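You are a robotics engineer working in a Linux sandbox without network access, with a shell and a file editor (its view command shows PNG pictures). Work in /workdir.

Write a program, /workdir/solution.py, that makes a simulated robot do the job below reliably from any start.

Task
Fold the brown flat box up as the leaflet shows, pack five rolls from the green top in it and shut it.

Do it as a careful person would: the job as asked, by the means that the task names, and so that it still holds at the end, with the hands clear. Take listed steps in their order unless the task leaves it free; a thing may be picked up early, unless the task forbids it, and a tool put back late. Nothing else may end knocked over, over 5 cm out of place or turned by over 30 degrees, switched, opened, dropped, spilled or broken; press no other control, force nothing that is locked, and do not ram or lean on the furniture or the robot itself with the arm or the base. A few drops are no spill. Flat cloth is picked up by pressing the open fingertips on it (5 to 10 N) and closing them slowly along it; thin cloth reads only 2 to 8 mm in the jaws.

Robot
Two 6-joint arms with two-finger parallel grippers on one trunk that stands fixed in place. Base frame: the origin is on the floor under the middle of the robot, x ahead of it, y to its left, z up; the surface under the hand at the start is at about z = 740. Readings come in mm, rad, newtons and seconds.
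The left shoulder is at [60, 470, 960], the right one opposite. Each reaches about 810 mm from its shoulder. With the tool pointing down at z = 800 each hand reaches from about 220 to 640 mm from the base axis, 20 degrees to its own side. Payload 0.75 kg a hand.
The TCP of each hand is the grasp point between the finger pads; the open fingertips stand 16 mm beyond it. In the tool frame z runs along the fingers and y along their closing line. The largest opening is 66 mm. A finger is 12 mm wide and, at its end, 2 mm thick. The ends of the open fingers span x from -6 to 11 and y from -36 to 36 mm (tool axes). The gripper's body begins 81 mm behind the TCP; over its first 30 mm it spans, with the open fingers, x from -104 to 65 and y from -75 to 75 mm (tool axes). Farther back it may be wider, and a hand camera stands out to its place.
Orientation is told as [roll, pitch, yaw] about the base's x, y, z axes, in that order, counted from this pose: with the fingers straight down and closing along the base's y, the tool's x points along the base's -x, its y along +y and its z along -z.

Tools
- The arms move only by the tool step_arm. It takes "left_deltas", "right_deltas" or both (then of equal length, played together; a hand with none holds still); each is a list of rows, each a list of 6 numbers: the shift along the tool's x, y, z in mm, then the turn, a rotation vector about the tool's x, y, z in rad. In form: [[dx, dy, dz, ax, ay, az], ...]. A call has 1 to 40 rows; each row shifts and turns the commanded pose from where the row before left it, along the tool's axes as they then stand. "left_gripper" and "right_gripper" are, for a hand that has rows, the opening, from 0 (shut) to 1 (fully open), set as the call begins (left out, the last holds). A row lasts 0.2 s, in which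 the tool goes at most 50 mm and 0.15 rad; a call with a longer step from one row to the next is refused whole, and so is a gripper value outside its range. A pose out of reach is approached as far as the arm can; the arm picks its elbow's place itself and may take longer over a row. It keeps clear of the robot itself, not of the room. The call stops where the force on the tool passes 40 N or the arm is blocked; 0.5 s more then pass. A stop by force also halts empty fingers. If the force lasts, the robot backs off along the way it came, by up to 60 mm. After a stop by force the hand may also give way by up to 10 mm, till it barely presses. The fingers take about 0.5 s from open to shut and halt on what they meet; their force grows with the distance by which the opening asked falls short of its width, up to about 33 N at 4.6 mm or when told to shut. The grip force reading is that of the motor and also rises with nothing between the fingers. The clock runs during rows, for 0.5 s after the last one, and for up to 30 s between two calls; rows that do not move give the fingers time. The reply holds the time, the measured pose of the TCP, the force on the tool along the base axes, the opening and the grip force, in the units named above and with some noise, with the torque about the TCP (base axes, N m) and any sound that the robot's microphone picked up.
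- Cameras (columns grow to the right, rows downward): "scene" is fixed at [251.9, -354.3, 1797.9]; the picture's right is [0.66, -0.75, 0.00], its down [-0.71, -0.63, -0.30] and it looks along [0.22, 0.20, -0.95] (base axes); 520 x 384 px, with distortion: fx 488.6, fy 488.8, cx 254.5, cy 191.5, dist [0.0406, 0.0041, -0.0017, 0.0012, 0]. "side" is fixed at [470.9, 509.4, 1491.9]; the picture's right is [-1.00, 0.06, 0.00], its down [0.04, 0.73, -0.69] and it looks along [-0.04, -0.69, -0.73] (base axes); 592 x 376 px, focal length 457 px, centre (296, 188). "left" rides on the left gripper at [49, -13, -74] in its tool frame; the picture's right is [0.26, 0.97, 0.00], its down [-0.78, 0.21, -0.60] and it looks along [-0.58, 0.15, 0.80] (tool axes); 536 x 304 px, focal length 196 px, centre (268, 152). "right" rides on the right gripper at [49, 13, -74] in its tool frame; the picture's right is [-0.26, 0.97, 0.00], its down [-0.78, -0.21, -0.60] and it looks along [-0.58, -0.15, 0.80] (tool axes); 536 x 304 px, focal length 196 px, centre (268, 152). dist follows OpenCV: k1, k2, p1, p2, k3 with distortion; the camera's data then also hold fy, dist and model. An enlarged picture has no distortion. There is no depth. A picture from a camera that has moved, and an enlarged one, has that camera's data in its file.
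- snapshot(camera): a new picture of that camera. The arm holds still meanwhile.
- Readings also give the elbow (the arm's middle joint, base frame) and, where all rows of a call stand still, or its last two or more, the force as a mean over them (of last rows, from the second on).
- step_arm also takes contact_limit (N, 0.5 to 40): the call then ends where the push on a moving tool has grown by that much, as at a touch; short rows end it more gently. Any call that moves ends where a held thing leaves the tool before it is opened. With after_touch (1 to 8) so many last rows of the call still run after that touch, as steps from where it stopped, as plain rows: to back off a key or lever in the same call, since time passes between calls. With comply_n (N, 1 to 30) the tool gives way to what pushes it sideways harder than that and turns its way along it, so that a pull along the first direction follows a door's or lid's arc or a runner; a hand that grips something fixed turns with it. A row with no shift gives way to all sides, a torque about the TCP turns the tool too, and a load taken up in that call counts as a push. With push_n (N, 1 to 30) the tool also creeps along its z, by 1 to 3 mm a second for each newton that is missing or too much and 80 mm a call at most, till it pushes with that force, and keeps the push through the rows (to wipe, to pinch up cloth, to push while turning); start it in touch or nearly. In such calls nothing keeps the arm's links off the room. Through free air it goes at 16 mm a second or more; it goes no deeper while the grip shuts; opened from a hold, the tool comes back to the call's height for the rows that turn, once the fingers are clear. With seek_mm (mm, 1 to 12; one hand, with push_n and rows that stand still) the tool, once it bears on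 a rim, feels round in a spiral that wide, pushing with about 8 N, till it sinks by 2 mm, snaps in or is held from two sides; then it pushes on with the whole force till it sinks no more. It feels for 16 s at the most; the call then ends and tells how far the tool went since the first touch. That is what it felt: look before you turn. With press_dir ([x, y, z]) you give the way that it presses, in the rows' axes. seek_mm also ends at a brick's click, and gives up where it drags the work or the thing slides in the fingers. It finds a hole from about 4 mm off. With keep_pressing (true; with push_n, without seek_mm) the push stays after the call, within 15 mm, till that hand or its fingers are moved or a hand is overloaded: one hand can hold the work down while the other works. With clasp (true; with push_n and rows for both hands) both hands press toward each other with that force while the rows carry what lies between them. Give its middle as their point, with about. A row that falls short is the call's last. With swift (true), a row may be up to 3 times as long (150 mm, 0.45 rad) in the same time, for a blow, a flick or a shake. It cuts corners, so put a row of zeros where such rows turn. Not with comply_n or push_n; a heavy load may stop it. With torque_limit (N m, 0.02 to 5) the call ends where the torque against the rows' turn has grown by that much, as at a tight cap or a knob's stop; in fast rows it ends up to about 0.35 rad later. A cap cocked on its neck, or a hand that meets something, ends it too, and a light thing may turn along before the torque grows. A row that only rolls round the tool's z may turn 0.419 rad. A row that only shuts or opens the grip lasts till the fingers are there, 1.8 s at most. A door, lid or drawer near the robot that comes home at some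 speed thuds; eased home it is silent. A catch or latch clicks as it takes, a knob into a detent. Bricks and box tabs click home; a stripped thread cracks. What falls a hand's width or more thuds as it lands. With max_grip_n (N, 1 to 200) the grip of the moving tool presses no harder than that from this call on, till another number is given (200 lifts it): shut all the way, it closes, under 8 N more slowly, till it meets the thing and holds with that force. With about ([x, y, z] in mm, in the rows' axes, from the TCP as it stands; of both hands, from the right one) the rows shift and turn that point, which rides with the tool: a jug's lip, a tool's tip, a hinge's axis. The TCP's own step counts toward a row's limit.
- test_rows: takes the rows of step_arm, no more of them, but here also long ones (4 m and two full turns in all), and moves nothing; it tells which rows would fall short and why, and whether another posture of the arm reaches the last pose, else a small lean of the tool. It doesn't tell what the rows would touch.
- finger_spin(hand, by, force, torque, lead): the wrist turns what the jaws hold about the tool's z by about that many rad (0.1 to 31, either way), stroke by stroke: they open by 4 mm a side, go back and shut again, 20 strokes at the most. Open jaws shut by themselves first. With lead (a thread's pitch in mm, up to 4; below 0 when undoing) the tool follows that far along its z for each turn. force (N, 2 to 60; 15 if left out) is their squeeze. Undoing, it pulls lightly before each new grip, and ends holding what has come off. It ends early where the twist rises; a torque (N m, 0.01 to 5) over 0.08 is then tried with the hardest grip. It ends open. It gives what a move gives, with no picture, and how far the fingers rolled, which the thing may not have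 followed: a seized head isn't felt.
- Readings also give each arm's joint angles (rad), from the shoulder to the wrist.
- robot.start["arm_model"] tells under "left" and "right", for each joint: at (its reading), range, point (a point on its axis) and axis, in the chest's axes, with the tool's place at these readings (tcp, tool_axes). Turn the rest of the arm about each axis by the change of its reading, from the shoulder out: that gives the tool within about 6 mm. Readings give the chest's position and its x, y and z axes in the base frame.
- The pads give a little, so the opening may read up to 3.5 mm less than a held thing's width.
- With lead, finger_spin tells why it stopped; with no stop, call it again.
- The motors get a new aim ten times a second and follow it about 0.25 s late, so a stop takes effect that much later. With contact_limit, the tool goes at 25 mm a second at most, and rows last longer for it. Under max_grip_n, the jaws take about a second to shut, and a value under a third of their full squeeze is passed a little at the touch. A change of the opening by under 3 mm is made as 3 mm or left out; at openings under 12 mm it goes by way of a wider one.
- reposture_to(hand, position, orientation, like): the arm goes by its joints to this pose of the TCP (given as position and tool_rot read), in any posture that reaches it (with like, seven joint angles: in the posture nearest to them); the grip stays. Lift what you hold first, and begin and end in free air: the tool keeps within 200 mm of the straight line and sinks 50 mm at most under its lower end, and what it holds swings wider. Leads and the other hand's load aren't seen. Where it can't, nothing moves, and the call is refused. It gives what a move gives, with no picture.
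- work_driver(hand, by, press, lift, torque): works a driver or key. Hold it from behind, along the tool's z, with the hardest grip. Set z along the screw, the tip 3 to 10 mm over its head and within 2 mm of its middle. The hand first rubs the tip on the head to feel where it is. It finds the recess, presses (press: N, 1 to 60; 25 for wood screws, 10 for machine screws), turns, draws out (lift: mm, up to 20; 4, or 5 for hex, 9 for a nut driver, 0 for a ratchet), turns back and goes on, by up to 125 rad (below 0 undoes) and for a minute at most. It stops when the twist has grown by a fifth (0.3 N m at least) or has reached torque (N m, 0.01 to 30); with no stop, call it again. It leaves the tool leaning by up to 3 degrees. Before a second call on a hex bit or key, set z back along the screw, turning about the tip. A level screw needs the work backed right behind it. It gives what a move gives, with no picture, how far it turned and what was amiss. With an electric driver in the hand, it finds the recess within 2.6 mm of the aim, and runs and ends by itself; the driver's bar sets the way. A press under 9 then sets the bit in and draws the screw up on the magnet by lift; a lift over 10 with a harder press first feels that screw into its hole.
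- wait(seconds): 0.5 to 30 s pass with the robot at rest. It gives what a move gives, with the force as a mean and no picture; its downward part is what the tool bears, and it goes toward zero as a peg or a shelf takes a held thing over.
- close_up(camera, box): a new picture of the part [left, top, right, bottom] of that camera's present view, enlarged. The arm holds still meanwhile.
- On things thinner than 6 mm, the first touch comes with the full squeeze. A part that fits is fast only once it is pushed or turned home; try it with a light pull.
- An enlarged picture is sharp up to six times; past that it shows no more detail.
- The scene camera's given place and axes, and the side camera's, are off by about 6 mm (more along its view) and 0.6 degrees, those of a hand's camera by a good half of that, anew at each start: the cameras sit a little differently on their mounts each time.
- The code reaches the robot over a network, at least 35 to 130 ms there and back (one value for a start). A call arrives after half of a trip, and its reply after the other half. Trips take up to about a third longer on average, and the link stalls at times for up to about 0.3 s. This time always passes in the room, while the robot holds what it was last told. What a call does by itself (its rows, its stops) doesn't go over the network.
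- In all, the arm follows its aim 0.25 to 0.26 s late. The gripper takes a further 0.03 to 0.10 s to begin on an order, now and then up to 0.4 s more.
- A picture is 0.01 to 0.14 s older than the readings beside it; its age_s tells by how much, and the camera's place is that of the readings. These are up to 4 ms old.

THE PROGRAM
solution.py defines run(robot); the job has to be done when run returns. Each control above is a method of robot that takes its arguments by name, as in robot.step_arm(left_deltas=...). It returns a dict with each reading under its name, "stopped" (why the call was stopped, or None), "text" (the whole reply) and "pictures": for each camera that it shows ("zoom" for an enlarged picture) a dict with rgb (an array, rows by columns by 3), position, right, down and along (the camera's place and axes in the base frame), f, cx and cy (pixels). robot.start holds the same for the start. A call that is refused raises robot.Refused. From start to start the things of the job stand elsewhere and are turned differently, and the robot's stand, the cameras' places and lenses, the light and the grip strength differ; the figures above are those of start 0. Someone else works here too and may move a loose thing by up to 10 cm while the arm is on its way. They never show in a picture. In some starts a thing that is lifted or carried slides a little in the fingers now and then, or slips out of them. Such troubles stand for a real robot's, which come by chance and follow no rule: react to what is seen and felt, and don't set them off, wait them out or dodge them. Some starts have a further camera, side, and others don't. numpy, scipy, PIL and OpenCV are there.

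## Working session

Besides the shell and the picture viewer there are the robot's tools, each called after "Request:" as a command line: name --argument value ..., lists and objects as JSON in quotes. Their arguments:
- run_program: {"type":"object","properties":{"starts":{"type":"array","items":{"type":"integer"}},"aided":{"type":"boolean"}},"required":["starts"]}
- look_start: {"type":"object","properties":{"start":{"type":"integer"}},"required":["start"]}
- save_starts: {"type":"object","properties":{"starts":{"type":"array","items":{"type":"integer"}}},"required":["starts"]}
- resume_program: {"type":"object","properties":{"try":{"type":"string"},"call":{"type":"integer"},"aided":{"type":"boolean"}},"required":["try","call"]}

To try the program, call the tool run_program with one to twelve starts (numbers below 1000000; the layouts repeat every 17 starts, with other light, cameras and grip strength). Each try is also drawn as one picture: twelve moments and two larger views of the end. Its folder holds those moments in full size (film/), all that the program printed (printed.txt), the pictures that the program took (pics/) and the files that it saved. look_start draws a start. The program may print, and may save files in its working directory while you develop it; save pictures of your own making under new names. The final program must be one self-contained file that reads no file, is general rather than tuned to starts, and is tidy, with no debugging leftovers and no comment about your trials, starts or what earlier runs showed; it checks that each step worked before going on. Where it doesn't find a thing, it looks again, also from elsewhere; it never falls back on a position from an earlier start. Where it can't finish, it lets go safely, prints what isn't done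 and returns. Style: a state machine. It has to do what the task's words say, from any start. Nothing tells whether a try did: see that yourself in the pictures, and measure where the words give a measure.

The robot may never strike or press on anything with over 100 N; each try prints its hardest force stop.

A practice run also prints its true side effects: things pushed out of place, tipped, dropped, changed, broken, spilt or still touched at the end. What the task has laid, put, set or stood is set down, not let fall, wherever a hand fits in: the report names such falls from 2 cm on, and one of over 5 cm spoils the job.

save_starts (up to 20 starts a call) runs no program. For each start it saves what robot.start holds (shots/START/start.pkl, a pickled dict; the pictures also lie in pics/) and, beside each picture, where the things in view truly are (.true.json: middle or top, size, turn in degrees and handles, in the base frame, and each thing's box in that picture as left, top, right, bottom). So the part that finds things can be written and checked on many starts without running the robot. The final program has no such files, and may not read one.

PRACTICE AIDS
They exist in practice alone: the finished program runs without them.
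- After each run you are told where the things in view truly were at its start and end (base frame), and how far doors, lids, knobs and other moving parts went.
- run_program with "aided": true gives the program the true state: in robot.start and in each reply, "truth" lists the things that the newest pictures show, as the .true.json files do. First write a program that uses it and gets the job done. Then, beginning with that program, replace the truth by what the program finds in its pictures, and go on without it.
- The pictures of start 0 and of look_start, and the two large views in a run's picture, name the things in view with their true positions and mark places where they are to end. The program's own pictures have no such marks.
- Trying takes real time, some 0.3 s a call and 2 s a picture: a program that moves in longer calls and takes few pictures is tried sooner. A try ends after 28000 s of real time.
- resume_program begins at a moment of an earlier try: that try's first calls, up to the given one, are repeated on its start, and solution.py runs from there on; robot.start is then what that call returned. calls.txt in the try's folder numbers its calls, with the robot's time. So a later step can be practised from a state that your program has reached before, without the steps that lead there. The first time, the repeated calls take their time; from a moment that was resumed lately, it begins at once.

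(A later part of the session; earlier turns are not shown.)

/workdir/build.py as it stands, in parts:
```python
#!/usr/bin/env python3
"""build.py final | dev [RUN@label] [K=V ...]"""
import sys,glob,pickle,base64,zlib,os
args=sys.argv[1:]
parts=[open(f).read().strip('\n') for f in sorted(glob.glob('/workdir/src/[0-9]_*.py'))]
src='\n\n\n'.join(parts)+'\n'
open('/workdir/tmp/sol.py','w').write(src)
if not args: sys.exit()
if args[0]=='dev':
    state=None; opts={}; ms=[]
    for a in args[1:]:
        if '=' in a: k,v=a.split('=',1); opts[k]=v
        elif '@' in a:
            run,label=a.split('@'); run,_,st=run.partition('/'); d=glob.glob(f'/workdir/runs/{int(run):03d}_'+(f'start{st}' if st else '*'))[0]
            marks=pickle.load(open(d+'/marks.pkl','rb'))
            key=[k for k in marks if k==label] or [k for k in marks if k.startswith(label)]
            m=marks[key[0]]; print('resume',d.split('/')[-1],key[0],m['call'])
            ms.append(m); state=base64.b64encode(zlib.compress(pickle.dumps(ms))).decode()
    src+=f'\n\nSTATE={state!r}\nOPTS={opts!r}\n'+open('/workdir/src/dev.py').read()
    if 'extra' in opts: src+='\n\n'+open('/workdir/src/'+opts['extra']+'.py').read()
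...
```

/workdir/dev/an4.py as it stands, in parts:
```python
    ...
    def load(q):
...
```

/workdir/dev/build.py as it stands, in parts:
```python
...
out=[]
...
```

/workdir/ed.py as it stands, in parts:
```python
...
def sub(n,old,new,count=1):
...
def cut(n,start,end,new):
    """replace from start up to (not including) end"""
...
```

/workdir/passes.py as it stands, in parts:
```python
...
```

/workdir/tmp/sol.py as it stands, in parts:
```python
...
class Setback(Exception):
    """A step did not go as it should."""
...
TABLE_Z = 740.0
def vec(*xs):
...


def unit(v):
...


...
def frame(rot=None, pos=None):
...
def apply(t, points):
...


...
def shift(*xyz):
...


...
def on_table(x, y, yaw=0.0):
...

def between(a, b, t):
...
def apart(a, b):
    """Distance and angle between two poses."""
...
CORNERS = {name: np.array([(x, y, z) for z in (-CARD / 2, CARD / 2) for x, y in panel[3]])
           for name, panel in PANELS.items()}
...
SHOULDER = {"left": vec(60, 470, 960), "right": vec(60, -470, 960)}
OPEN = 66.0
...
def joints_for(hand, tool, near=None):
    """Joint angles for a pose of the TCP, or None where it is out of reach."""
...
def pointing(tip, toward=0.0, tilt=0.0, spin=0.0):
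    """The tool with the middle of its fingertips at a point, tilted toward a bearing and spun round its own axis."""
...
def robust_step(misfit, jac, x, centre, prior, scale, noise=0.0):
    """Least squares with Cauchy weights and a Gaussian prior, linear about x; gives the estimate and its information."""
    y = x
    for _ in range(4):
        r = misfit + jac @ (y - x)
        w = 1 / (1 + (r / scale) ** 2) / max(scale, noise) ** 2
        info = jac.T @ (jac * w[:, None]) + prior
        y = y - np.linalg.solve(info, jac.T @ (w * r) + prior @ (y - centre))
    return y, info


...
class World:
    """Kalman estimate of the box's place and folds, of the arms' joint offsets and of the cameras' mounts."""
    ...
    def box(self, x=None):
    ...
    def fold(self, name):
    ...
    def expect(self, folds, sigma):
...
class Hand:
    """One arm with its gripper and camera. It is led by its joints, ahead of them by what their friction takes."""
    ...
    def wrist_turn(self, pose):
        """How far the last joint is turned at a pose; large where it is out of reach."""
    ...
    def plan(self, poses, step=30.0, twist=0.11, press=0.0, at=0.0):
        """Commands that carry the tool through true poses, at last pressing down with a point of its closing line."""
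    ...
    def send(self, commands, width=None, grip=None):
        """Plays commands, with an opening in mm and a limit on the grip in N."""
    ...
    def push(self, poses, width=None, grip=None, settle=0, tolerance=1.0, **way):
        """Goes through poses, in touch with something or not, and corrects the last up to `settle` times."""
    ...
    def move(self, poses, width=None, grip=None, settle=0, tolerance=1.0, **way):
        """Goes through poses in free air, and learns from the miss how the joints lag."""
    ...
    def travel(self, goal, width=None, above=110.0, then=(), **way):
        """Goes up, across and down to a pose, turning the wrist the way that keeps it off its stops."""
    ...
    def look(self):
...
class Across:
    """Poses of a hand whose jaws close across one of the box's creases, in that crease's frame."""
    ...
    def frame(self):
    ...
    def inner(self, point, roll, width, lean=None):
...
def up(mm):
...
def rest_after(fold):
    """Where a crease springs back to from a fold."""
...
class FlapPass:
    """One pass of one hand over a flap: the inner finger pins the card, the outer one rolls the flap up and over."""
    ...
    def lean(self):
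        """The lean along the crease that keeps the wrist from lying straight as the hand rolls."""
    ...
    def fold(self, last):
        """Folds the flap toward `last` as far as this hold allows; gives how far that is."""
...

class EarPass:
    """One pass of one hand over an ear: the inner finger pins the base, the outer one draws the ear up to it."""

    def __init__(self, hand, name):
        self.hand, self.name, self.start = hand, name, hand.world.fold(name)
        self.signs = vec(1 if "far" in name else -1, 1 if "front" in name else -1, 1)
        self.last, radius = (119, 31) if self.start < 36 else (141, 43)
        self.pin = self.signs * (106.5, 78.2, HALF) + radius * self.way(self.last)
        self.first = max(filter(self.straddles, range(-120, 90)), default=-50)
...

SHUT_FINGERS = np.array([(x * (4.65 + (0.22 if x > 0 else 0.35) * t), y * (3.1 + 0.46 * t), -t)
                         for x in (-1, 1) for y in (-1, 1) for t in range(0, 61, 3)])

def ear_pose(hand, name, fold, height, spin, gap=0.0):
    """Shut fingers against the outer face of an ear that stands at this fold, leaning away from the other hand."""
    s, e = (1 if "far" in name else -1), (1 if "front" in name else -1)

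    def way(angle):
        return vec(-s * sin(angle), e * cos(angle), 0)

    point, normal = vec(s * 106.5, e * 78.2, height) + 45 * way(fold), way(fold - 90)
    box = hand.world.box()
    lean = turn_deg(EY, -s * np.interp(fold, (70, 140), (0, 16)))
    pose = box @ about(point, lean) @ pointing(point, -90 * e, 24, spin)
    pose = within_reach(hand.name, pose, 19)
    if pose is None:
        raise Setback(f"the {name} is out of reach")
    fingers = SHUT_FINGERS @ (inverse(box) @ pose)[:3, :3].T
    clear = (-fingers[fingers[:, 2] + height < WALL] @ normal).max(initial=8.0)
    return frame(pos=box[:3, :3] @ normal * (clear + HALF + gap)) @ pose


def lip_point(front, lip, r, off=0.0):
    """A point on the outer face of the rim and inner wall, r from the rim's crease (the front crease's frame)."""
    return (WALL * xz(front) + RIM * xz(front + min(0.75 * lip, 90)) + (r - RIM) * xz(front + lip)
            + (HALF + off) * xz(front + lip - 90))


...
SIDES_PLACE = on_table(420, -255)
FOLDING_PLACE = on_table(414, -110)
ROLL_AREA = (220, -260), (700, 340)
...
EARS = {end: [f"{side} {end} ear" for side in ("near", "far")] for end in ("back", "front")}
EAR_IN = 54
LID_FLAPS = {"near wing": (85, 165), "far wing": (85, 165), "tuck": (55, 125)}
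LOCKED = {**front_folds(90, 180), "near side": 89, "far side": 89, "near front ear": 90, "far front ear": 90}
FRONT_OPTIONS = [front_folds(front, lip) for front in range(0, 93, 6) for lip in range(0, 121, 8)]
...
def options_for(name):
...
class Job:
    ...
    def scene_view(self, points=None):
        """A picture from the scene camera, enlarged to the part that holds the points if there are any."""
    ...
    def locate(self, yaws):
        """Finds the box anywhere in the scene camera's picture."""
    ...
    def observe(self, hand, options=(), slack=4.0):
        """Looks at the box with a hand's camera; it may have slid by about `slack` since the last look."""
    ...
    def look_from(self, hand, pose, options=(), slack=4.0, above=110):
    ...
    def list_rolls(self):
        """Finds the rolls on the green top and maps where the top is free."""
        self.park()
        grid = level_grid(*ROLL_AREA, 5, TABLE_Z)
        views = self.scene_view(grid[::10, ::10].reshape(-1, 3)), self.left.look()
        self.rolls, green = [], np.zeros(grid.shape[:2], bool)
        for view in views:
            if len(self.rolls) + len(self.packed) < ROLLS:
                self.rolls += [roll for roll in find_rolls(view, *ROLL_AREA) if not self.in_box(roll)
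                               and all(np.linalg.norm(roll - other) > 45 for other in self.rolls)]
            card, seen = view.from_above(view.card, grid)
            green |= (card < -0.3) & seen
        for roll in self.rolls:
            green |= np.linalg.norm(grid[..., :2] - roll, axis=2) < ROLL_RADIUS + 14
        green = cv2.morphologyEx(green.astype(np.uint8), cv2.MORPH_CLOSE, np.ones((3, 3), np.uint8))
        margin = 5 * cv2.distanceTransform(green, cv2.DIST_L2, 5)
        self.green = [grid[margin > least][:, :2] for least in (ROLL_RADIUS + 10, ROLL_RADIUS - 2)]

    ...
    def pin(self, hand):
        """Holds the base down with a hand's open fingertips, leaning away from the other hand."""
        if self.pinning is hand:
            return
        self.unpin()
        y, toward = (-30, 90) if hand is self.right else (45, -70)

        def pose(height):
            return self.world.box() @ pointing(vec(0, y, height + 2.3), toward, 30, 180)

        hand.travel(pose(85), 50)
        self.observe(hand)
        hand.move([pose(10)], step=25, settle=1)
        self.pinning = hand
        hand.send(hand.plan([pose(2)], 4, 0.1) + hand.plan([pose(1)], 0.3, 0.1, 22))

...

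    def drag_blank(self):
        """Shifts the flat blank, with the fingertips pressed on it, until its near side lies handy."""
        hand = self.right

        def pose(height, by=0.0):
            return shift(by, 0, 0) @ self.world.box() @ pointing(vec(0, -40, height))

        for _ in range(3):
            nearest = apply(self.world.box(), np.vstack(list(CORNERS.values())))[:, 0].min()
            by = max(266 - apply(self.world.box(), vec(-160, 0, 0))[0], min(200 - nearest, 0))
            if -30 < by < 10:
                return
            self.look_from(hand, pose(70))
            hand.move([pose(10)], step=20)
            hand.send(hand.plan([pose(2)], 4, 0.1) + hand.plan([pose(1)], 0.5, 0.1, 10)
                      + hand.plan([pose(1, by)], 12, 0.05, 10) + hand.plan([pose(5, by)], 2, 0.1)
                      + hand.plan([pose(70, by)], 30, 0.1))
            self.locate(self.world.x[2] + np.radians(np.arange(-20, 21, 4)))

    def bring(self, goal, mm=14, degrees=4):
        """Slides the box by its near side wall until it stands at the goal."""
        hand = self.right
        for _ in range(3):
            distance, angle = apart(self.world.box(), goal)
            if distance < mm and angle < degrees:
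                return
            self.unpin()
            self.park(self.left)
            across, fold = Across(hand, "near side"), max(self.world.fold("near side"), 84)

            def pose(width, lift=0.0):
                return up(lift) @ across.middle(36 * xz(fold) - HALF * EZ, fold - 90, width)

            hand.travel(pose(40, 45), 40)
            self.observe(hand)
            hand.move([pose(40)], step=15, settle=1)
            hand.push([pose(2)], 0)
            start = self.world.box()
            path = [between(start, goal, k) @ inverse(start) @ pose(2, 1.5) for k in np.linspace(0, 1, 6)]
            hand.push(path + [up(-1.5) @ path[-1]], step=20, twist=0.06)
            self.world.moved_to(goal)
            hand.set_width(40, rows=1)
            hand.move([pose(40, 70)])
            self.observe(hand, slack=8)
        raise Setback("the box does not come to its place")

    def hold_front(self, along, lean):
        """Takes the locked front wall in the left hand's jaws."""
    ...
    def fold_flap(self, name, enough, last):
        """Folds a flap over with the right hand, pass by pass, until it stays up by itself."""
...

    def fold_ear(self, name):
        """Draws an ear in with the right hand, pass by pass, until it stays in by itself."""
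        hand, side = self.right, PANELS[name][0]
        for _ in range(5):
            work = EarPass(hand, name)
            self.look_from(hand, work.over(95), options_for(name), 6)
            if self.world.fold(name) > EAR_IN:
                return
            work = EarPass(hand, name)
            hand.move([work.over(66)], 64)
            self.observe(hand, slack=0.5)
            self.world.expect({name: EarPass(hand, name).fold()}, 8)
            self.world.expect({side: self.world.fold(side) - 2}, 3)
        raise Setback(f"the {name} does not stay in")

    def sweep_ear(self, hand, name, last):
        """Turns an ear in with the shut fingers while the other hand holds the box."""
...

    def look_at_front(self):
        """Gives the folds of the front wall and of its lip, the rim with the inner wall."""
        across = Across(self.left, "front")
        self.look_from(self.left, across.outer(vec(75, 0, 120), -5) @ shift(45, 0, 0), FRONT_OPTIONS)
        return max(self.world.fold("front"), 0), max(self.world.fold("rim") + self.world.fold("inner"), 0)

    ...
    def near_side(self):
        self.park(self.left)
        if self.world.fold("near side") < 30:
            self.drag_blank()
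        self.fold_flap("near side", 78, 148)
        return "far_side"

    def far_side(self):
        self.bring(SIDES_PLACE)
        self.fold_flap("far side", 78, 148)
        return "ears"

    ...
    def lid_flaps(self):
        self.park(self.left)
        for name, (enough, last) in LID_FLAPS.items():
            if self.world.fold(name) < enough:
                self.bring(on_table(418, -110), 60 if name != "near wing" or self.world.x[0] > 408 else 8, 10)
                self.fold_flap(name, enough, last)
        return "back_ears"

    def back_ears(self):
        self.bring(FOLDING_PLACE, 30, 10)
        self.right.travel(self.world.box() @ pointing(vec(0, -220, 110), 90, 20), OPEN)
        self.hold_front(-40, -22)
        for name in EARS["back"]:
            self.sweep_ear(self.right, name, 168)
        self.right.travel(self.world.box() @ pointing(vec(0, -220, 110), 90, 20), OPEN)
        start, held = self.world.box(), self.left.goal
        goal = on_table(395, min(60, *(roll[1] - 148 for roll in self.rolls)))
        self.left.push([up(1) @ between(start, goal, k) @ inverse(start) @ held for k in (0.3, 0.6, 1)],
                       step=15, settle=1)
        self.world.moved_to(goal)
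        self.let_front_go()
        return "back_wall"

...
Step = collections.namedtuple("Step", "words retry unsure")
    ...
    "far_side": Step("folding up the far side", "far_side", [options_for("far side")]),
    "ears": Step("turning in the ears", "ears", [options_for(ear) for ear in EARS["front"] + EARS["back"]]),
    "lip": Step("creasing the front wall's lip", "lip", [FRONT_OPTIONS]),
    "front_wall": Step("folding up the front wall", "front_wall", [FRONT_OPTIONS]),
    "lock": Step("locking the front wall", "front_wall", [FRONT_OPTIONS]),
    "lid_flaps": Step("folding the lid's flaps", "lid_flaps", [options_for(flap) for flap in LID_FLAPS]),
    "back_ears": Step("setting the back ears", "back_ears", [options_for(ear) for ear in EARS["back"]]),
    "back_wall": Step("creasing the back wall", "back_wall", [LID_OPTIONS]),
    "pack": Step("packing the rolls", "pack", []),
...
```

```bash
cd /workdir; ./build.py; cat > tmp/a1.py <<'E'
import sys; sys.path.insert(0,'/workdir/tmp')
from sol import *
np.set_printoptions(linewidth=200,suppress=True,precision=1)
class H: pass
def show(name,box,along=0):
    h=H(); h.name='right'; h.world=World(); h.world.x[:3]=box[0],box[1],math.radians(box[2]); h.wrist_turn=lambda p:Hand.wrist_turn(h,p)
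    a=Across(h,name,along); w=FlapPass(a,name); lean=w.lean()
    outward = unit((a.frame[:3, 3] - SHOULDER['right'])[:2]) @ a.frame[:2, 0]
    print(name,box,'lean',lean,'outward %.2f'%outward,'reach %.0f'%np.linalg.norm((a.frame[:3, 3] - SHOULDER['right'])[:2]))
    q0=None
    for roll in (-2.4,2,6,10,14,18,22,30):
        q=joints_for('right',a.inner(vec(-10,0,0),roll,60,lean*np.clip((roll-12)/20,0,1)))
        if q0 is None: q0=q
        print('  ',roll,(q-q0)*1e3)
show('near side',(447,-117,-42)); show('near side',(447,-150,-15));show('near side',(447,-200,0)); show('tuck',(418,-110,0))
E
python3 tmp/a1.py; for s in 0 1 3 4 5 7 11 15; do python3 passes.py 070_start$s near_side NS;  python3 passes.py 070_start$s far_side FS; done;  for s in 0 15; do python3 passes.py 070_start$s lid_flaps NW FW tuck; done
```

```text
near side (447, -117, -42) lean 0 outward 0.11 reach 524
   -2.4 [0. 0. 0. 0. 0. 0.]
   2 [-30.9 -12.4  16.2  87.4 -15.  -74.3]
   6 [ -59.5  -20.1   27.8  168.4  -22.  -143.9]
   10 [ -88.3  -24.3   36.4  249.9  -22.6 -214.5]
   14 [-117.2  -25.    42.   330.9  -16.7 -284.7]
   18 [-145.9  -22.2   44.7  410.3   -4.5 -353.4]
   22 [-174.2  -16.    44.3  487.5   13.7 -419.5]
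   30 [-229.3    6.6   34.8  632.6   66.4 -540.6]
near side (447, -150, -15) lean 0 outward -0.41 reach 449
   -2.4 [0. 0. 0. 0. 0. 0.]
   2 [ -34.7    9.1  -29.5   99.4   48.4 -103.8]
   6 [ -65.6   21.4  -59.3  179.6   99.3 -186.3]
   10 [ -95.8   37.4  -91.9  250.6  155.3 -257.8]
   14 [-125.    57.  -127.1  313.5  215.5 -319.4]
   18 [-153.2   80.  -164.8  369.4  279.  -371.8]
   22 [-180.1  106.3 -205.1  419.6  344.9 -416.1]
   30 [-230.   168.  -292.8  506.7  481.9 -483.7]
near side (447, -200, 0) lean 0 outward -0.72 reach 389
   -2.4 [0. 0. 0. 0. 0. 0.]
   2 [ -31.8   16.9  -48.    93.1   83.7 -106.2]
   6 [ -59.3   36.7  -94.3  158.3  163.7 -181. ]
   10 [ -85.4   60.4 -142.9  210.2  245.8 -240.3]
   14 [-110.    87.8 -193.7  252.5  329.1 -287.6]
   18 [-133.2  118.5 -246.5  287.7  413.1 -325.7]
   22 [-154.8  152.3 -301.1  317.8  497.3 -356.2]
   30 [-193.7  228.2 -415.7  368.2  665.6 -399.9]
tuck (418, -110, 0) lean 0 outward -0.20 reach 365
   -2.4 [0. 0. 0. 0. 0. 0.]
   2 [  45.    -1.9   -9.5 -130.3   21.6  150.8]
   6 [  85.6    0.8  -21.  -238.8   51.9  277.1]
   10 [ 125.7    7.7  -35.  -335.4   90.8  390.8]
   14 [ 164.9   18.6  -51.6 -419.7  136.9  491. ]
   18 [ 202.9   33.4  -70.6 -492.3  188.5  578.3]
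   22 [ 239.6   51.9  -91.9 -554.4  244.4  653.8]
   30 [ 308.    99.1 -140.8 -653.   365.   774.6]
070_start0 near_side 106 max NS56 -> NS=24/24; stop; 126FAIL max NS88 -> NS=41/46; 145 max NS139 -> NS=75/75
070_start0 far_side 174 max FS21 -> FS=5/8; stop; 193 max FS59 -> FS=26/27; stop; 213 max FS75 -> FS=39/38; 234 max FS139 -> FS=75/74
070_start1 near_side stop; 128 max NS58 -> NS=27/25; stop; 148 max NS94 -> NS=38/37; 169 max NS138 -> NS=75/75
070_start1 far_side 197 max FS20 -> FS=9/10; stop; 216 max FS58 -> FS=31/27; 239 max FS92 -> FS=47/45; 260 max FS142 -> FS=76/75
070_start3 near_side stop; 81 max NS54 -> NS=24/24; stop; 101 max NS69 -> NS=36/35; stop; 125 max NS138 -> NS=74/74
070_start3 far_side 153 max FS20 -> FS=4/6; stop; 170 max FS56 -> FS=24/26; stop; 190 max FS81 -> FS=42/40; 211 max FS136 -> FS=73/72
070_start4 near_side stop; 95 max NS56 -> NS=22/25; stop; 114 max NS91 -> NS=47/48; 135 max NS143 -> NS=75/75
070_start4 far_side 163 max FS20 -> FS=9/9; stop; 182 max FS58 -> FS=23/28; 200 max FS90 -> FS=45/44; 221 max FS140 -> FS=76/74
070_start5 near_side stop; 139 max NS56 -> NS=23/24; 158 max NS95 -> NS=46/46; 178 max NS138 -> NS=74/74
070_start5 far_side 207 max FS20 -> FS=7/8; stop; 226 max FS58 -> FS=30/26; stop; 250FAIL max FS127 -> FS=78/70; 269 max FS145 -> FS=81/80
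070_start7 near_side stop; 230 max NS49 -> NS=21/21; stop; 248 max NS67 -> NS=33/33; 271 max NS138 -> NS=75/74
070_start7 far_side 300 max FS36 -> FS=13/12; stop; 319 max FS67 -> FS=35/29; 342 max FS138 -> FS=75/74
070_start11 near_side 
070_start11 far_side 
070_start15 near_side stop; 97 max NS54 -> NS=23/24; 116 max NS82 -> NS=32/31; 139 max NS138 -> NS=74/73
070_start15 far_side 168 max FS20 -> FS=6/8; stop; 187 max FS58 -> FS=27/26; stop; 207 max FS75 -> FS=41/39; 228 max FS139 -> FS=75/74
070_start0 lid_flaps stop; 439 max NW65 -> NW=30/30; 462 max NW155 -> NW=91/83; 482 max FW22 -> FW=12/13; 500 max FW63 -> FW=30/31; 521 max FW105 -> FW=52/52; 543 max FW166 -> FW=90/89; stop; 564 max tuck60 -> tuck=27/27; stop; 586 max tuck124 -> tuck=67/67
070_start15 lid_flaps 462 max NW61 -> NW=28/28; 483 max NW159 -> NW=88/87; 503 max FW22 -> FW=9/10; 520 max FW55 -> FW=22/24; 543 max FW91 -> FW=43/44; 563 max FW160 -> FW=88/87; stop; 584 max tuck60 -> tuck=27/27; 602 max tuck135 -> tuck=69/69
```

```bash
cd /workdir; sed -n 296,326p src/6_job.py; awk '/MARK front_wall/{f=1} /MARK lid_flaps/{f=0} f' runs/070_start0/log.txt | sed -E 's/ (NBE|FBE)=[0-9-]+//g' | cut -c1-175 | tail -62
```

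```text
        """Pushes the front wall up against the ears, sets the sides upright and squeezes the lip down inside."""
        hand = self.left
        across = Across(hand, "front", -35, -10)

        def pose(point, roll, width):
            return across.inner(point + 3 * xz(roll), roll, width)

        def fold_to(stages, width):
            hand.push([pose(lip_point(b, l, 33), roll, width) for b, l, roll in stages], width,
                      step=4, settle=1, tolerance=2)

        hand.travel(pose(vec(140, 0, 45), -42, 4), 4, above=150)
        self.unpin()
        self.hold_side("near side", press=7)
        hand.move([pose(vec(122, 0, 22), -42, 4)], step=15, settle=1)
        hand.push([pose(vec(90, 0, 24), -42, 4), pose(lip_point(30, lip, 33), -42, 4)], step=6)
        fold_to(((45, lip, -44), (65, max(lip, 25), -42), (85, max(lip, 30), -36)), 4)
        fold_to(((92, max(lip, 40), -32), (92, max(lip, 60), -30)), 50)
        fold_to(((92, 82, -28),), 50)
        self.let_side_go("near side")
        self.hold_side("far side")
        self.let_side_go("far side")
        self.world.expect({**LOCKED, **front_folds(90, 82)}, 3)
        self.observe(self.right)
        for fold, roll, r, press in ((92, -25, 38, 4), (112, -20, 40, 6), (130, -12, 43, 7), (145, -5, 47, 7),
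                                     (156, 0, 51, 7), (168, 2, 52, 5), (180, 2, 52, 4)):
            point = lip_point(90, fold, r) + 3 * xz(roll) * np.clip((150 - fold) / 40, 0, 1)
            width = (HALF - point[0]) / cos(roll)
            hand.push([across.inner(point, roll, width)], width if fold < 180 else 0, FULL_GRIP, step=4, twist=0.06,
                      press=press, at=-across.side * width / 2 * (fold < 150))
        self.world.expect(LOCKED, 2)
357 SEE right bring:1407 ok clash 0.02 0.1s box 418 -111 -0.4 err [-4.5 -2.9  0.6] NFE=67/64
358 523s pin:1352 R31 tip 2,-31,88 miss 2,-1,0 w50 g0 F2,1,5 | FFE=58 FS=73 NFE=64 NS=76 box 422 -108 -1 
359 SEE right pin:1353 ok clash 0.10 0.1s box 417 -113 -1.1 err [-4.5 -4.7 -0.1] 
360 525s pin:1354 R4 tip 2,-31,14 miss 2,-1,2 w50 g0 F2,1,4 | FFE=58 FS=73 NFE=64 NS=76 box 422 -108 -1 
361 525s pin:1354 R1 tip 2,-31,12 miss 2,-1,-1 w50 g0 F1,-0,5 | FFE=58 FS=73 NFE=64 NS=76 box 422 -108 -1 
362 527s pin:1356 R6 tip 2,-31,5 miss 2,-1,1 w49 g0 F0,6,29 | FFE=58 FS=73 NFE=64 NS=76 box 422 -108 -1 
363 531s look_at_front:1481 L14 tip -47,126,123 miss -2,2,-1 w66 g0 F-12,17,-0 | FS=73 inner=-1 NFE=64 NS=76 rim=22 box 422 -108 -1 
364 SEE left look_at_front:1481 ok clash 0.02 0.8s box 419 -108 -0.4 err [-3.3 -0.2  0.6] front=2/0 rim=11/22 inner=8/-1
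365 534s lift_front:1494 L9 tip 0,193,47 miss 0,2,-1 w66 g0 F3,-1,4 | FFE=58 FS=73 inner=-1 NS=76 rim=22 box 422 -108 -1 
366 536s lift_front:1495 L6 tip 3,153,21 miss 3,2,-2 w66 g0 F-11,10,4 | FFE=58 FS=73 inner=-1 NFE=64 rim=22 box 422 -108 -1 
367 536s lift_front:1495 L1 tip 0,151,22 miss 0,1,-1 w66 g0 F9,-8,-6 | FFE=58 FS=73 inner=-1 NFE=64 rim=22 box 422 -108 -1 
368 544s lift_front:1498 L35 tip 5,49,83 miss 5,5,-3 w66 g1 F-13,19,4 | FFE=96 FS=63 front=88 inner=3 NFE=96 rim=30 box 422 -109 -1 
369 548s lift_front:1500 L16 tip -2,164,100 miss -2,1,-4 w66 g0 F12,-10,-6 | FFE=60 FS=63 front=42 inner=1 NS=66 rim=24 box 422 -109 -1 
370 550s look_at_front:1481 L8 tip -45,126,122 miss -0,2,-3 w66 g0 F-12,18,-2 | FS=63 front=42 inner=1 NFE=65 NS=66 rim=24 box 422 -109 -1 
371 SEE left look_at_front:1481 ok clash 0.03 0.7s box 419 -109 -0.6 err [-3.1 -0.4  0.4] front=40/42 rim=22/24 inner=5/1 FS=66/63 NS=70/66
=== MARK lock.371 real 290
372 555s roll_lip_over:1532 L16 tip -35,226,42 miss 0,1,-1 w3 g0 F-1,1,4 | FS=63 front=42 inner=1 NFE=65 NS=66 rim=24 box 422 -109 -1 
373 557s unpin:1362 R6 tip -1,-32,102 miss 1,1,4 w50 g0 F-1,0,-7 | FS=63 front=41 inner=1 NFE=65 NS=66 rim=24 box 421 -110 -1 
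374 558s hold_side:1507 R6 tip -112,-24,78 miss 3,1,3 w47 g0 F8,7,-6 | FFE=60 front=41 inner=1 NFE=65 NS=66 rim=24 box 421 -110 -1 
375 560s hold_side:1509 R3 tip -114,-26,31 miss 2,-1,1 w47 g0 F2,1,4 | FFE=60 front=41 inner=1 NFE=65 NS=66 rim=24 box 421 -110 -1 
376 561s hold_side:1509 R1 tip -115,-26,29 miss 0,-1,-1 w47 g0 F-6,-7,4 | FFE=60 front=41 inner=1 NFE=65 NS=66 rim=24 box 421 -110 -1 
377 562s hold_side:1510 R3 tip -104,-24,31 miss 1,1,1 w2 g33 F-9,-6,5 | FFE=59 front=9 inner=1 NFE=75 NS=90 rim=24 box 427 -109 -1 
378 563s hold_side:1512 R3 tip -103,-24,30 miss 1,1,1 w2 g33 F-4,-2,15 | FFE=59 front=7 inner=1 NFE=75 NS=91 rim=24 box 428 -109 -1 
379 564s roll_lip_over:1535 L2 tip -32,209,21 miss 3,2,0 w3 g0 F-7,7,6 | FFE=59 front=6 inner=1 NFE=76 NS=91 rim=24 box 428 -109 -1 
380 565s roll_lip_over:1535 L1 tip -34,208,19 miss 1,0,-1 w3 g0 F-9,6,4 | FFE=59 front=6 inner=1 NFE=76 NS=91 rim=24 box 428 -109 -1 
381 568s roll_lip_over:1536 L13 tip -27,157,50 miss 8,6,-1 w3 g0 F1,6,-4 | FFE=59 front=10 inner=10 NFE=76 NS=90 rim=47 box 430 -112 -2 
382 573s fold_to:1529 L22 tip -32,82,80 miss 3,4,-2 w3 g0 F-8,13,3 | FFE=84 front=78 inner=4 NFE=89 NS=92 rim=32 box 430 -111 -2 
383 574s fold_to:1529 L1 tip -33,80,81 miss 2,1,-1 w3 g0 F-8,13,3 | FFE=86 front=80 inner=4 NFE=89 NS=92 rim=32 box 430 -111 -2 
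384 576s fold_to:1529 L8 tip -32,76,66 miss 3,-0,8 w51 g1 F-9,14,6 | FFE=104 FS=65 front=89 inner=8 NFE=90 NS=92 rim=43 box 430 -111 -2 
385 577s fold_to:1529 L1 tip -33,75,63 miss 2,-1,4 w51 g2 F-8,11,8 | FFE=107 FS=66 front=90 inner=9 NFE=90 NS=92 rim=46 box 430 -111 -2 
386 578s fold_to:1529 L3 tip -32,71,57 miss 3,-1,9 w51 g0 F-10,16,8 | FFE=114 FS=71 front=90 inner=11 NFE=90 NS=92 rim=57 box 430 -111 -2 
387 579s fold_to:1529 L1 tip -33,71,56 miss 2,-2,7 w51 g3 F3,-2,11 | FFE=116 FS=72 front=90 inner=11 NFE=90 NS=92 rim=59 box 430 -111 -2 
388 580s let_side_go:1516 R1 tip -101,-26,30 miss 4,-1,0 w2 g33 F10,7,-9 | FFE=117 FS=73 front=90 inner=11 NFE=90 NS=91 rim=60 box 429 -112 -2 
389 581s let_side_go:1517 R1 tip -104,-26,30 miss 1,-1,-0 w30 g0 F9,7,-7 | FFE=117 FS=73 front=90 inner=11 NFE=90 NS=88 rim=60 box 429 -112 -2 
390 582s let_side_go:1518 R2 tip -106,-24,79 miss 1,1,-1 w30 g0 F6,5,-7 | FFE=117 FS=73 front=90 inner=11 NFE=90 NS=88 rim=61 box 429 -112 -2 
391 585s hold_side:1507 R10 tip 112,-27,71 miss -4,-2,-4 w48 g0 F-14,-6,2 | FFE=117 FS=73 front=90 inner=11 NFE=90 NS=88 rim=62 box 429 -112 -2 
392 586s hold_side:1509 R3 tip 116,-27,27 miss 1,-2,-3 w48 g0 F2,0,4 | FFE=117 FS=74 front=90 inner=11 NFE=90 NS=88 rim=63 box 429 -112 -2 
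393 587s hold_side:1509 R1 tip 114,-27,30 miss -1,-2,-0 w48 g0 F10,5,-7 | FFE=118 FS=74 front=90 inner=11 NFE=90 NS=88 rim=63 box 429 -112 -2 
394 588s hold_side:1510 R3 tip 108,-27,32 miss 4,-2,2 w2 g33 F17,7,-0 | FFE=90 FS=92 front=88 inner=10 NFE=89 NS=88 rim=76 box 427 -112 -2 
395 589s let_side_go:1516 R1 tip 107,-26,32 miss 2,-1,2 w2 g33 F-12,-8,5 | FFE=90 FS=92 front=88 inner=11 NFE=90 NS=88 rim=78 box 426 -111 -1 
396 590s let_side_go:1517 R1 tip 106,-26,30 miss 0,-1,-0 w30 g0 F-14,-7,3 | FFE=89 FS=88 front=88 inner=11 NFE=89 NS=88 rim=78 box 426 -111 -1 
397 591s let_side_go:1518 R3 tip 107,-25,85 miss 0,-0,5 w30 g0 F1,1,-7 | FFE=89 FS=88 front=87 inner=11 NFE=89 NS=88 rim=79 box 426 -111 -1 
398 SEE right roll_lip_over:1544 ok clash 0.01 0.1s box 421 -111 -1.6 err [-4.6 -0.5 -0.6] rim=62/80 inner=20/11
399 592s roll_lip_over:1549 L3 tip -38,69,43 miss -3,4,-4 w40 g1 F-10,15,7 | FFE=94 FS=89 front=90 inner=9 NFE=94 NS=89 rim=89 box 429 -109 -2 
400 594s roll_lip_over:1549 L3 tip -37,69,33 miss -2,4,-3 w40 g0 F-9,14,9 | FFE=93 FS=91 front=91 inner=20 NFE=93 NS=91 rim=98 box 429 -109 -2 
401 595s roll_lip_over:1549 L3 tip -37,71,22 miss -2,5,-6 w35 g2 F-8,13,7 | FFE=91 FS=91 front=90 inner=42 NFE=91 NS=91 rim=98 box 429 -108 -2 
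402 596s roll_lip_over:1549 L3 tip -38,72,13 miss -3,5,-8 w32 g2 F-10,20,6 | FFE=90 FS=91 front=90 inner=52 NFE=90 NS=91 rim=98 box 429 -106 -2 
403 597s roll_lip_over:1549 L2 tip -37,72,11 miss -2,3,-3 w26 g13 F-12,21,11 | FFE=90 FS=90 front=90 inner=60 NFE=90 NS=90 rim=98 box 429 -109 -2 
404 598s roll_lip_over:1549 L2 tip -37,71,11 miss -2,-2,0 w24 g33 F-10,17,8 | FFE=90 FS=90 front=89 inner=64 NFE=90 NS=90 rim=96 box 429 -110 -2 
405 600s roll_lip_over:1549 L2 tip -37,76,12 miss -2,-2,2 w14 g26 F8,-13,4 | FFE=90 FS=88 front=89 inner=100 NFE=90 NS=88 rim=72 box 429 -111 -2 
406 601s click_tabs:1562 L2 tip -37,78,10 miss -2,-0,1 w36 g0 F9,-14,-1 | FFE=90 FS=88 front=90 inner=109 NFE=90 NS=88 rim=70 box 429 -112 -2 
407 602s click_tabs:1563 L3 tip -41,80,20 miss -1,2,-3 w36 g0 F10,-17,-6 | FFE=90 FS=88 front=90 inner=109 NFE=90 NS=88 rim=70 box 429 -112 -2 
408 603s click_tabs:1563 L1 tip -41,79,22 miss -1,1,-2 w36 g0 F9,-15,-6 | FFE=90 FS=88 front=90 inner=109 NFE=90 NS=88 rim=70 box 429 -112 -2 
409 605s click_tabs:1564 L3 tip -40,78,23 miss -0,0,-0 w9 g33 F8,-13,-0 | back=-2 FFE=90 FS=88 front=90 inner=109 NFE=90 NS=88 rim=70 box 430 -111 -2 UP 745 2 
410 606s click_tabs:1567 L4 tip -40,79,22 miss -0,1,-1 w8 g33 F-6,15,9 | FFE=90 FS=88 front=90 inner=106 NFE=90 NS=88 rim=74 box 430 -110 -2 
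411 607s click_tabs:1567 L3 tip -40,79,22 miss -0,1,-1 w9 g33 F-6,17,10 | FFE=90 FS=89 front=90 inner=102 NFE=90 NS=89 rim=78 box 430 -110 -1 
412 609s click_tabs:1567 L3 tip -41,78,22 miss -1,-0,-2 w10 g33 F-6,19,11 | FFE=90 FS=89 front=90 inner=100 NFE=90 NS=89 rim=80 box 430 -111 -1 [heard: click, click]
413 610s click_tabs:1568 L2 tip -43,78,22 miss -3,0,-2 w8 g33 F10,-19,-2 | back=-1 FFE=90 FS=89 front=90 inner=100 NFE=90 NS=89 rim=80 box 428 -111 -1 
414 611s click_tabs:1569 L2 tip -45,80,17 miss -5,2,-7 w40 g0 F9,-19,-5 | FFE=90 FS=89 front=90 inner=99 NFE=90 NS=89 rim=80 box 428 -111 -1 
415 612s click_tabs:1570 L2 tip -41,78,79 miss -1,0,-2 w40 g0 F-2,3,-6 | FFE=90 FS=89 front=90 inner=99 NFE=90 NS=89 rim=80 box 428 -111 -1 
416 614s look_at_front:1481 L8 tip -50,124,123 miss -5,0,-1 w66 g0 F13,-18,-2 | FFE=90 FS=89 front=90 inner=99 NFE=90 NS=89 rim=80 box 428 -111 -1 
417 SEE left look_at_front:1481 ok clash 0.01 0.7s box 422 -110 -0.9 err [-5.7  0.9  0.1] front=89/90 rim=82/80 inner=98/99
```

```bash
cd /workdir; cp -r src src_070; cat mock_extra.py; python3 - <<'E'
from ed import *
cut(5,'class EarPass:','SHUT_FINGERS =','')
cut(6,'    def fold_ear(self, name):','    def look_at_front(self):','''    def sweep_ear(self, hand, name):
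        """Turns an ear in with the shut fingers, far past its place, while the other hand holds the box."""
        spin = min((90, -90), key=lambda s: hand.wrist_turn(ear_pose(hand, name, 90, s)))

        def pose(fold, gap=0.0):
            return ear_pose(hand, name, fold, spin, gap)

        hand.travel(up(50) @ pose(-5, 12), 0)
        self.observe(hand, slack=1)
        hand.move([pose(-5, 12)], step=15, settle=1)
        hand.push([pose(fold) for fold in np.linspace(-5, EAR_SWEEP, 18)], step=8)
        hand.push([pose(EAR_SWEEP + 6)], step=8)
        hand.push([pose(fold) for fold in np.linspace(EAR_SWEEP, 75, 6)] + [up(50) @ pose(75)], step=15)
        self.world.expect({name: rest_after(EAR_SWEEP)}, 6)

    def turn_ears_in(self, hand, end):
        self.bring(FOLDING_PLACE, 20, 6)
        self.pin(hand.other)
        for name in EARS[end]:
            for _ in range(3):
                if self.world.fold(name) > 72:
                    break
                self.sweep_ear(hand, name)
                self.look_from(hand, self.world.box() @ ear_view(name), options_for(name))
            else:
                raise Setback(f"the {name} does not stay in")

''')
sub(5,'def ear_pose(hand, name, fold, height, spin, gap=0.0):','def ear_pose(hand, name, fold, spin, gap=0.0, height=30.0):')
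sub(5,'def lip_point(','''def ear_view(name):
    """Where a hand looks at an ear from, in the box's frame."""
    s, e = (1 if "far" in name else -1), (1 if "front" in name else -1)
    return pointing(vec(50 * s - 20, 125 * e, 100), -75 * e, 10)


def lip_point(''')
sub(6,'FOLDING_PLACE = on_table(414, -110)','FOLDING_PLACE = on_table(395, -85)')
sub(6,'EAR_IN = 54\n','EAR_SWEEP = 168\n')
sub(6,'''        y, toward = (-30, 90) if hand is self.right else (45, -70)

        def pose(height):
            return self.world.box() @ pointing(vec(0, y, height + 2.3), toward, 30, 180)
''','''        end = -1 if hand is self.right else 1

        def pose(height):
            return self.world.box() @ pointing(vec(0, 68 * end, height + 2.3), -90 * end, 28, 180)
''')
sub(6,'''        hand.travel(pose(85), 50)
        self.observe(hand)
        hand.move([pose(10)], step=25, settle=1)
        self.pinning''','''        hand.other.travel(self.world.box() @ pointing(vec(0, -200 * end, 110), 90 * end, 20))
        hand.travel(pose(85), 50)
        self.observe(hand)
        hand.move([pose(10)], step=25, settle=1)
        self.pinning''')
cut(6,'    def drag_blank(self):','    def bring(self','''    def drag_blank(self):
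        """Shifts and turns the flat blank, with the fingertips pressed on it, until its near side lies handy."""
        hand = self.right
        for _ in range(4):
            turned = on_table(*self.world.x[:2], np.clip(self.world.x[2], -0.15, 0.5))
            nearest = apply(turned, np.vstack(list(CORNERS.values())))[:, 0].min()
            by = max(266 - apply(turned, vec(-160, 0, 0))[0], min(200 - nearest, 0))
            if -30 < by < 10 and apart(turned, self.world.box())[1] < 9:
                return

            def pose(height, k=0.0):
                return between(self.world.box(), shift(by, 0, 0) @ turned, k) @ pointing(vec(0, -40, height))

            self.look_from(hand, pose(70))
            hand.move([pose(10)], step=20)
            hand.send(hand.plan([pose(2)], 4, 0.1) + hand.plan([pose(1)], 0.5, 0.1, 10)
                      + hand.plan([pose(1, k) for k in (0.3, 0.6, 1)], 12, 0.05, 10)
                      + hand.plan([pose(5, 1)], 2, 0.1) + hand.plan([pose(70, 1)], 30, 0.1))
            self.locate(self.world.x[2] + np.radians(np.arange(-60, 61, 4)))

''')
sub(6,'self.fold_flap("near side", 78, 148)','self.fold_flap("near side", 85, 172)')
cut(6,'        self.fold_flap("far side", 78, 148)','        for _ in range(4):\n            front, lip','''        self.fold_flap("far side", 85, 172)
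        return "lip"

    def lip(self):
        self.bring(SIDES_PLACE, 35, 12)
        self.fold_flap("rim", 20, 64)
        return "back_ears"

    def back_ears(self):
        self.turn_ears_in(self.right, "back")
        return "front_ears"

    def front_ears(self):
        self.turn_ears_in(self.left, "front")
        return "front_wall"

    def front_wall(self):
        self.bring(FOLDING_PLACE, 30, 10)
        self.pin(self.right)
''')
cut(6,'        return "back_ears"\n\n    def back_ears(self):\n        self.bring(FOLDING_PLACE, 30, 10)','        start, held = self.world.box(), self.left.goal','''        return "to_rolls"

    def to_rolls(self):
        self.bring(FOLDING_PLACE, 50, 10)
        self.right.travel(self.world.box() @ pointing(vec(0, -220, 110), 90, 20), OPEN)
        self.hold_front(-40, -22)
''')
sub(6,'''    "ears": Step("turning in the ears", "ears", [options_for(ear) for ear in EARS["front"] + EARS["back"]]),
    "lip": Step("creasing the front wall's lip", "lip", [FRONT_OPTIONS]),
''','''    "lip": Step("creasing the front wall's lip", "lip", [FRONT_OPTIONS]),
    "back_ears": Step("turning in the back ears", "back_ears", [options_for(ear) for ear in EARS["back"]]),
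    "front_ears": Step("turning in the front ears", "front_ears", [options_for(ear) for ear in EARS["front"]]),
''')
sub(6,'''    "back_ears": Step("setting the back ears", "back_ears", [options_for(ear) for ear in EARS["back"]]),
''','''    "to_rolls": Step("bringing the box to the rolls", "to_rolls", []),
''')
E
./build.py; python3 mock.py 1 2 7
```

```text
1 check Traceback (most recent call last):
  File "/workdir/mock.py", line 57, in dry
    while state!='done': state=getattr(job,state)()
                               ~~~~~~~~~~~~~~~~~~^^
  File "/workdir/tmp/sol.py", line 1792, in check
    raise Setback("the lid does not stay shut")
sol.Setback: the lid does not stay shut

1 calls 604; 2 check Traceback (most recent call last):
  File "/workdir/mock.py", line 57, in dry
    while state!='done': state=getattr(job,state)()
                               ~~~~~~~~~~~~~~~~~~^^
  File "/workdir/tmp/sol.py", line 1792, in check
    raise Setback("the lid does not stay shut")
sol.Setback: the lid does not stay shut

2 calls 589; 7 check Traceback (most recent call last):
  File "/workdir/mock.py", line 57, in dry
    while state!='done': state=getattr(job,state)()
                               ~~~~~~~~~~~~~~~~~~^^
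  File "/workdir/tmp/sol.py", line 1792, in check
    raise Setback("the lid does not stay shut")
sol.Setback: the lid does not stay shut

7 calls 585; 
set_down:1569 joint jump 0.77 in 1
```

```bash
cd /workdir; ls runs/070_start11 runs/070_start11/pics | head -40; grep -n "SHOT\|SETBACK" runs/070_start11/log.txt | cut -c1-220; ls shots/11/pics
```

```text
runs/070_start11:
calls.txt
end.png
film
film.png
log.txt
looks.pkl
marks.pkl
pics
printed.txt
solution.py

runs/070_start11/pics:
000_left.json
000_left.png
000_right.json
000_right.png
000_scene.json
000_scene.png
000_side.json
000_side.png
003_scene.json
003_scene.png
005_right.json
005_right.png
008_right.json
008_right.png
010_right.json
010_right.png
014_left.json
014_left.png
017_left.json
017_left.png
019_left.json
019_left.png
022_zoom.json
022_zoom.png
023_left.json
023_left.png
025_left.json
82:!!! SETBACK clear a roll cannot be carried to its place plan_carry:1595 <- carry:1600 <- shift_roll:1634 <- put_rolls_aside:1651 <- clear:1672
85:!!! SETBACK clear a roll cannot be carried to its place plan_carry:1595 <- carry:1600 <- shift_roll:1634 <- put_rolls_aside:1651 <- clear:1672
88:!!! SETBACK clear a roll cannot be carried to its place plan_carry:1595 <- carry:1600 <- shift_roll:1634 <- put_rolls_aside:1651 <- clear:1672
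91:!!! SETBACK clear a roll cannot be carried to its place plan_carry:1595 <- carry:1600 <- shift_roll:1634 <- put_rolls_aside:1651 <- clear:1672
94:!!! SETBACK clear a roll cannot be carried to its place plan_carry:1595 <- carry:1600 <- shift_roll:1634 <- put_rolls_aside:1651 <- clear:1672
97:!!! SETBACK clear a roll cannot be carried to its place plan_carry:1595 <- carry:1600 <- shift_roll:1634 <- put_rolls_aside:1651 <- clear:1672
98:SHOT end  box 411 -333 26 [[289.0, 186.0, 750.0, 0.0], [349.0, 188.0, 750.0, 0.0], [415.0, 185.0, 750.0, 0.0], [481.0, 182.0, 750.0, 0.0], [379.0, -12.0, 750.0, 0.0]]
000_left.json
000_left.png
000_left.true.json
000_right.json
000_right.png
000_right.true.json
000_scene.json
000_scene.png
000_scene.true.json
000_side.json
000_side.png
000_side.true.json
```

View /workdir/shots/11/pics/000_scene.png

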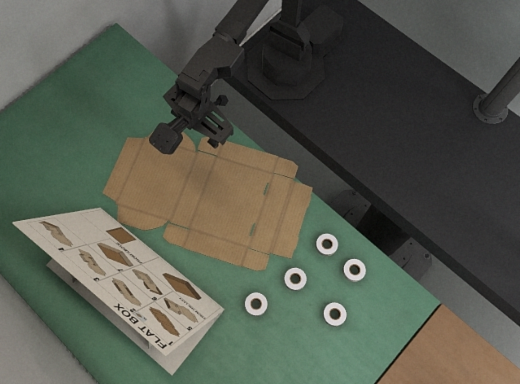

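View /workdir/runs/070_start11/film.png

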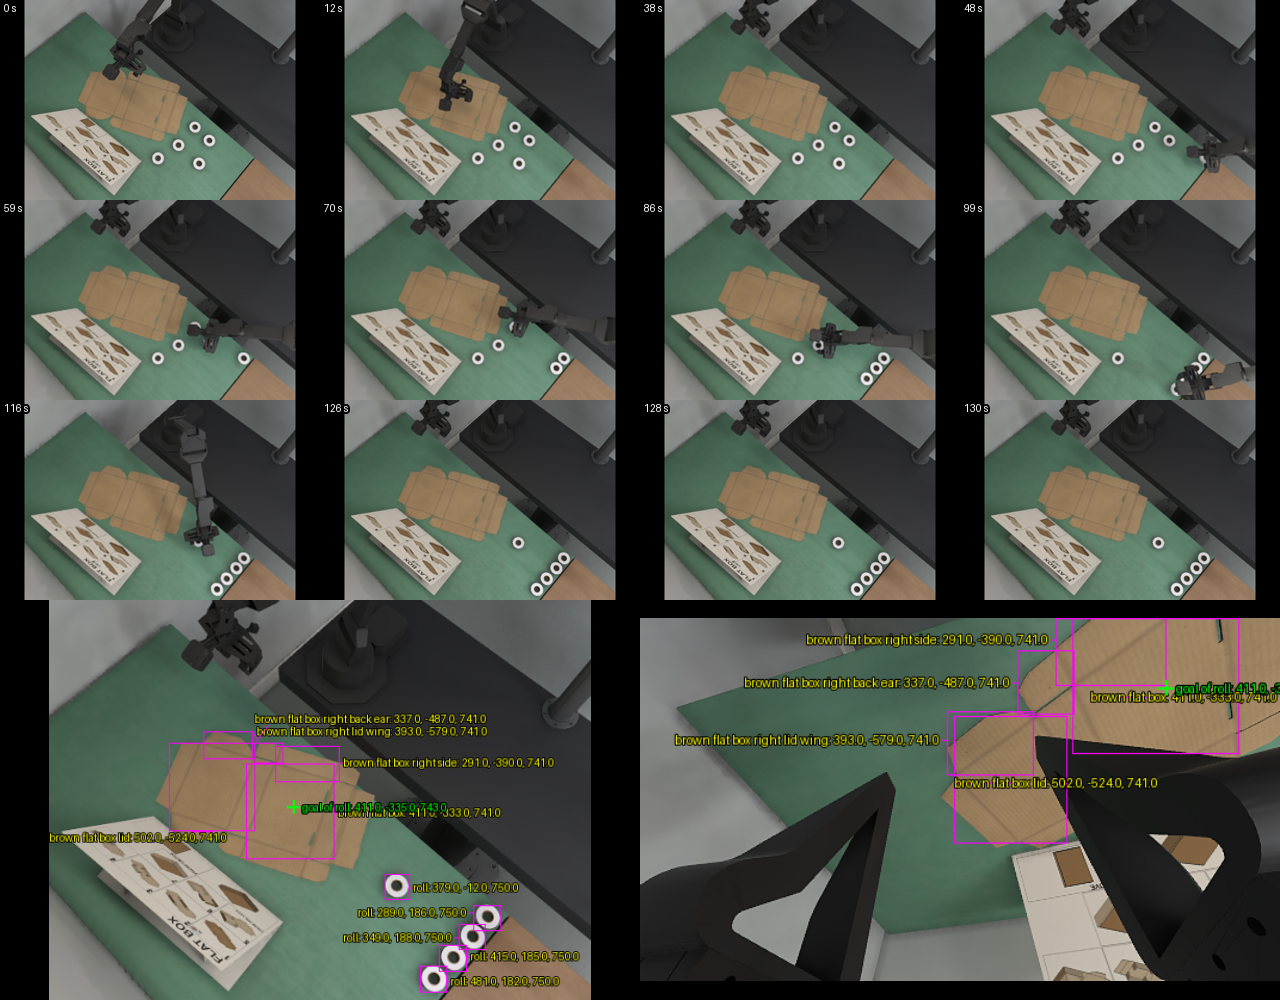

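```bash
cd /workdir; python3 - <<'E'
import json,glob
for k in range(17):
    th=[t for f in glob.glob(f'/workdir/shots/{k}/pics/*.true.json') for t in json.load(open(f))['things']]
    names={t['name'] for t in th if not t['name'].startswith('brown')}
    rolls=sorted({tuple(round(v) for v in t['centre'][:2]) for t in th if t['name']=='roll'},key=lambda r:-r[1])
    b=[t for t in th if t['name']=='brown flat box'][0]
    other={t['name']:[round(v) for v in t.get('centre',t.get('top',[0,0]))[:2]] for t in th if t['name']!='roll' and not t['name'].startswith('brown')}
    print(k,[round(v) for v in b['centre'][:2]],rolls,other)
E
```

```text
0 [449, -232] [(355, 140), (477, 123), (566, 120), (440, 27), (327, 9)] {}
1 [531, -317] [(556, 134), (433, 121), (351, 13), (578, -17), (490, -44)] {}
2 [435, -249] [(447, 82), (347, 76), (556, 22), (440, -20), (310, -24)] {}
3 [439, -175] [(556, 180), (418, 168), (385, 89), (476, 84), (625, 83)] {}
4 [448, -245] [(460, 256), (322, 142), (487, 123), (461, 38), (291, 26)] {}
5 [481, -305] [(390, 119), (506, 76), (437, -16), (361, -34), (592, -81)] {}
6 [450, -174] [(440, 222), (544, 189), (495, 76), (397, 75), (610, 74)] {}
7 [447, -117] [(539, 266), (321, 251), (328, 173), (559, 164), (431, 160)] {}
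8 [388, -252] [(493, 164), (358, 151), (309, 36), (452, 35), (541, 22)] {}
9 [457, -232] [(327, 132), (534, 42), (289, 32), (394, 25), (297, -58)] {}
10 [447, -235] [(349, 172), (445, 167), (530, 149), (456, 54), (316, 29)] {}
11 [411, -333] [(450, 52), (335, 18), (453, -73), (332, -74), (564, -101)] {'hinge pin': [503, 472], 'pin rest': [445, 475]}
12 [404, -219] [(454, 170), (339, 84), (433, 36), (556, 2), (298, -11)] {}
13 [479, -197] [(521, 210), (374, 164), (503, 81), (321, 63), (406, 54)] {}
14 [433, -153] [(361, 245), (476, 227), (551, 142), (313, 135), (395, 122)] {}
15 [447, -162] [(490, 195), (274, 173), (491, 111), (390, 80), (272, 44)] {}
16 [516, -298] [(370, 103), (463, 67), (561, 12), (454, -17), (366, -48)] {}
```

View /workdir/runs/070_start11/pics/023_left.png

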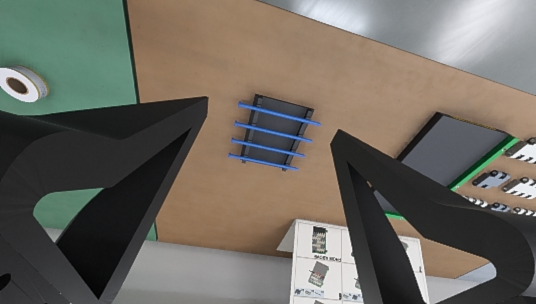

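```bash
cd /workdir; python3 - <<'E'
from ed import *
sub(6,'''        views = self.scene_view(grid[::10, ::10].reshape(-1, 3)), self.left.look()
''','''        views = [self.scene_view(grid[::10, ::10].reshape(-1, 3))]
        self.left.travel(pointing(vec(500, 230, TABLE_Z + 220)), OPEN)
        views.append(self.left.look())
''')
E
./build.py; python3 mock.py 11 | tail -3; ./build.py dev stop=lock setbacks=3
```

```text
11 calls 55; 
calibrate:1259 x<255 by 2.53 in 11
```

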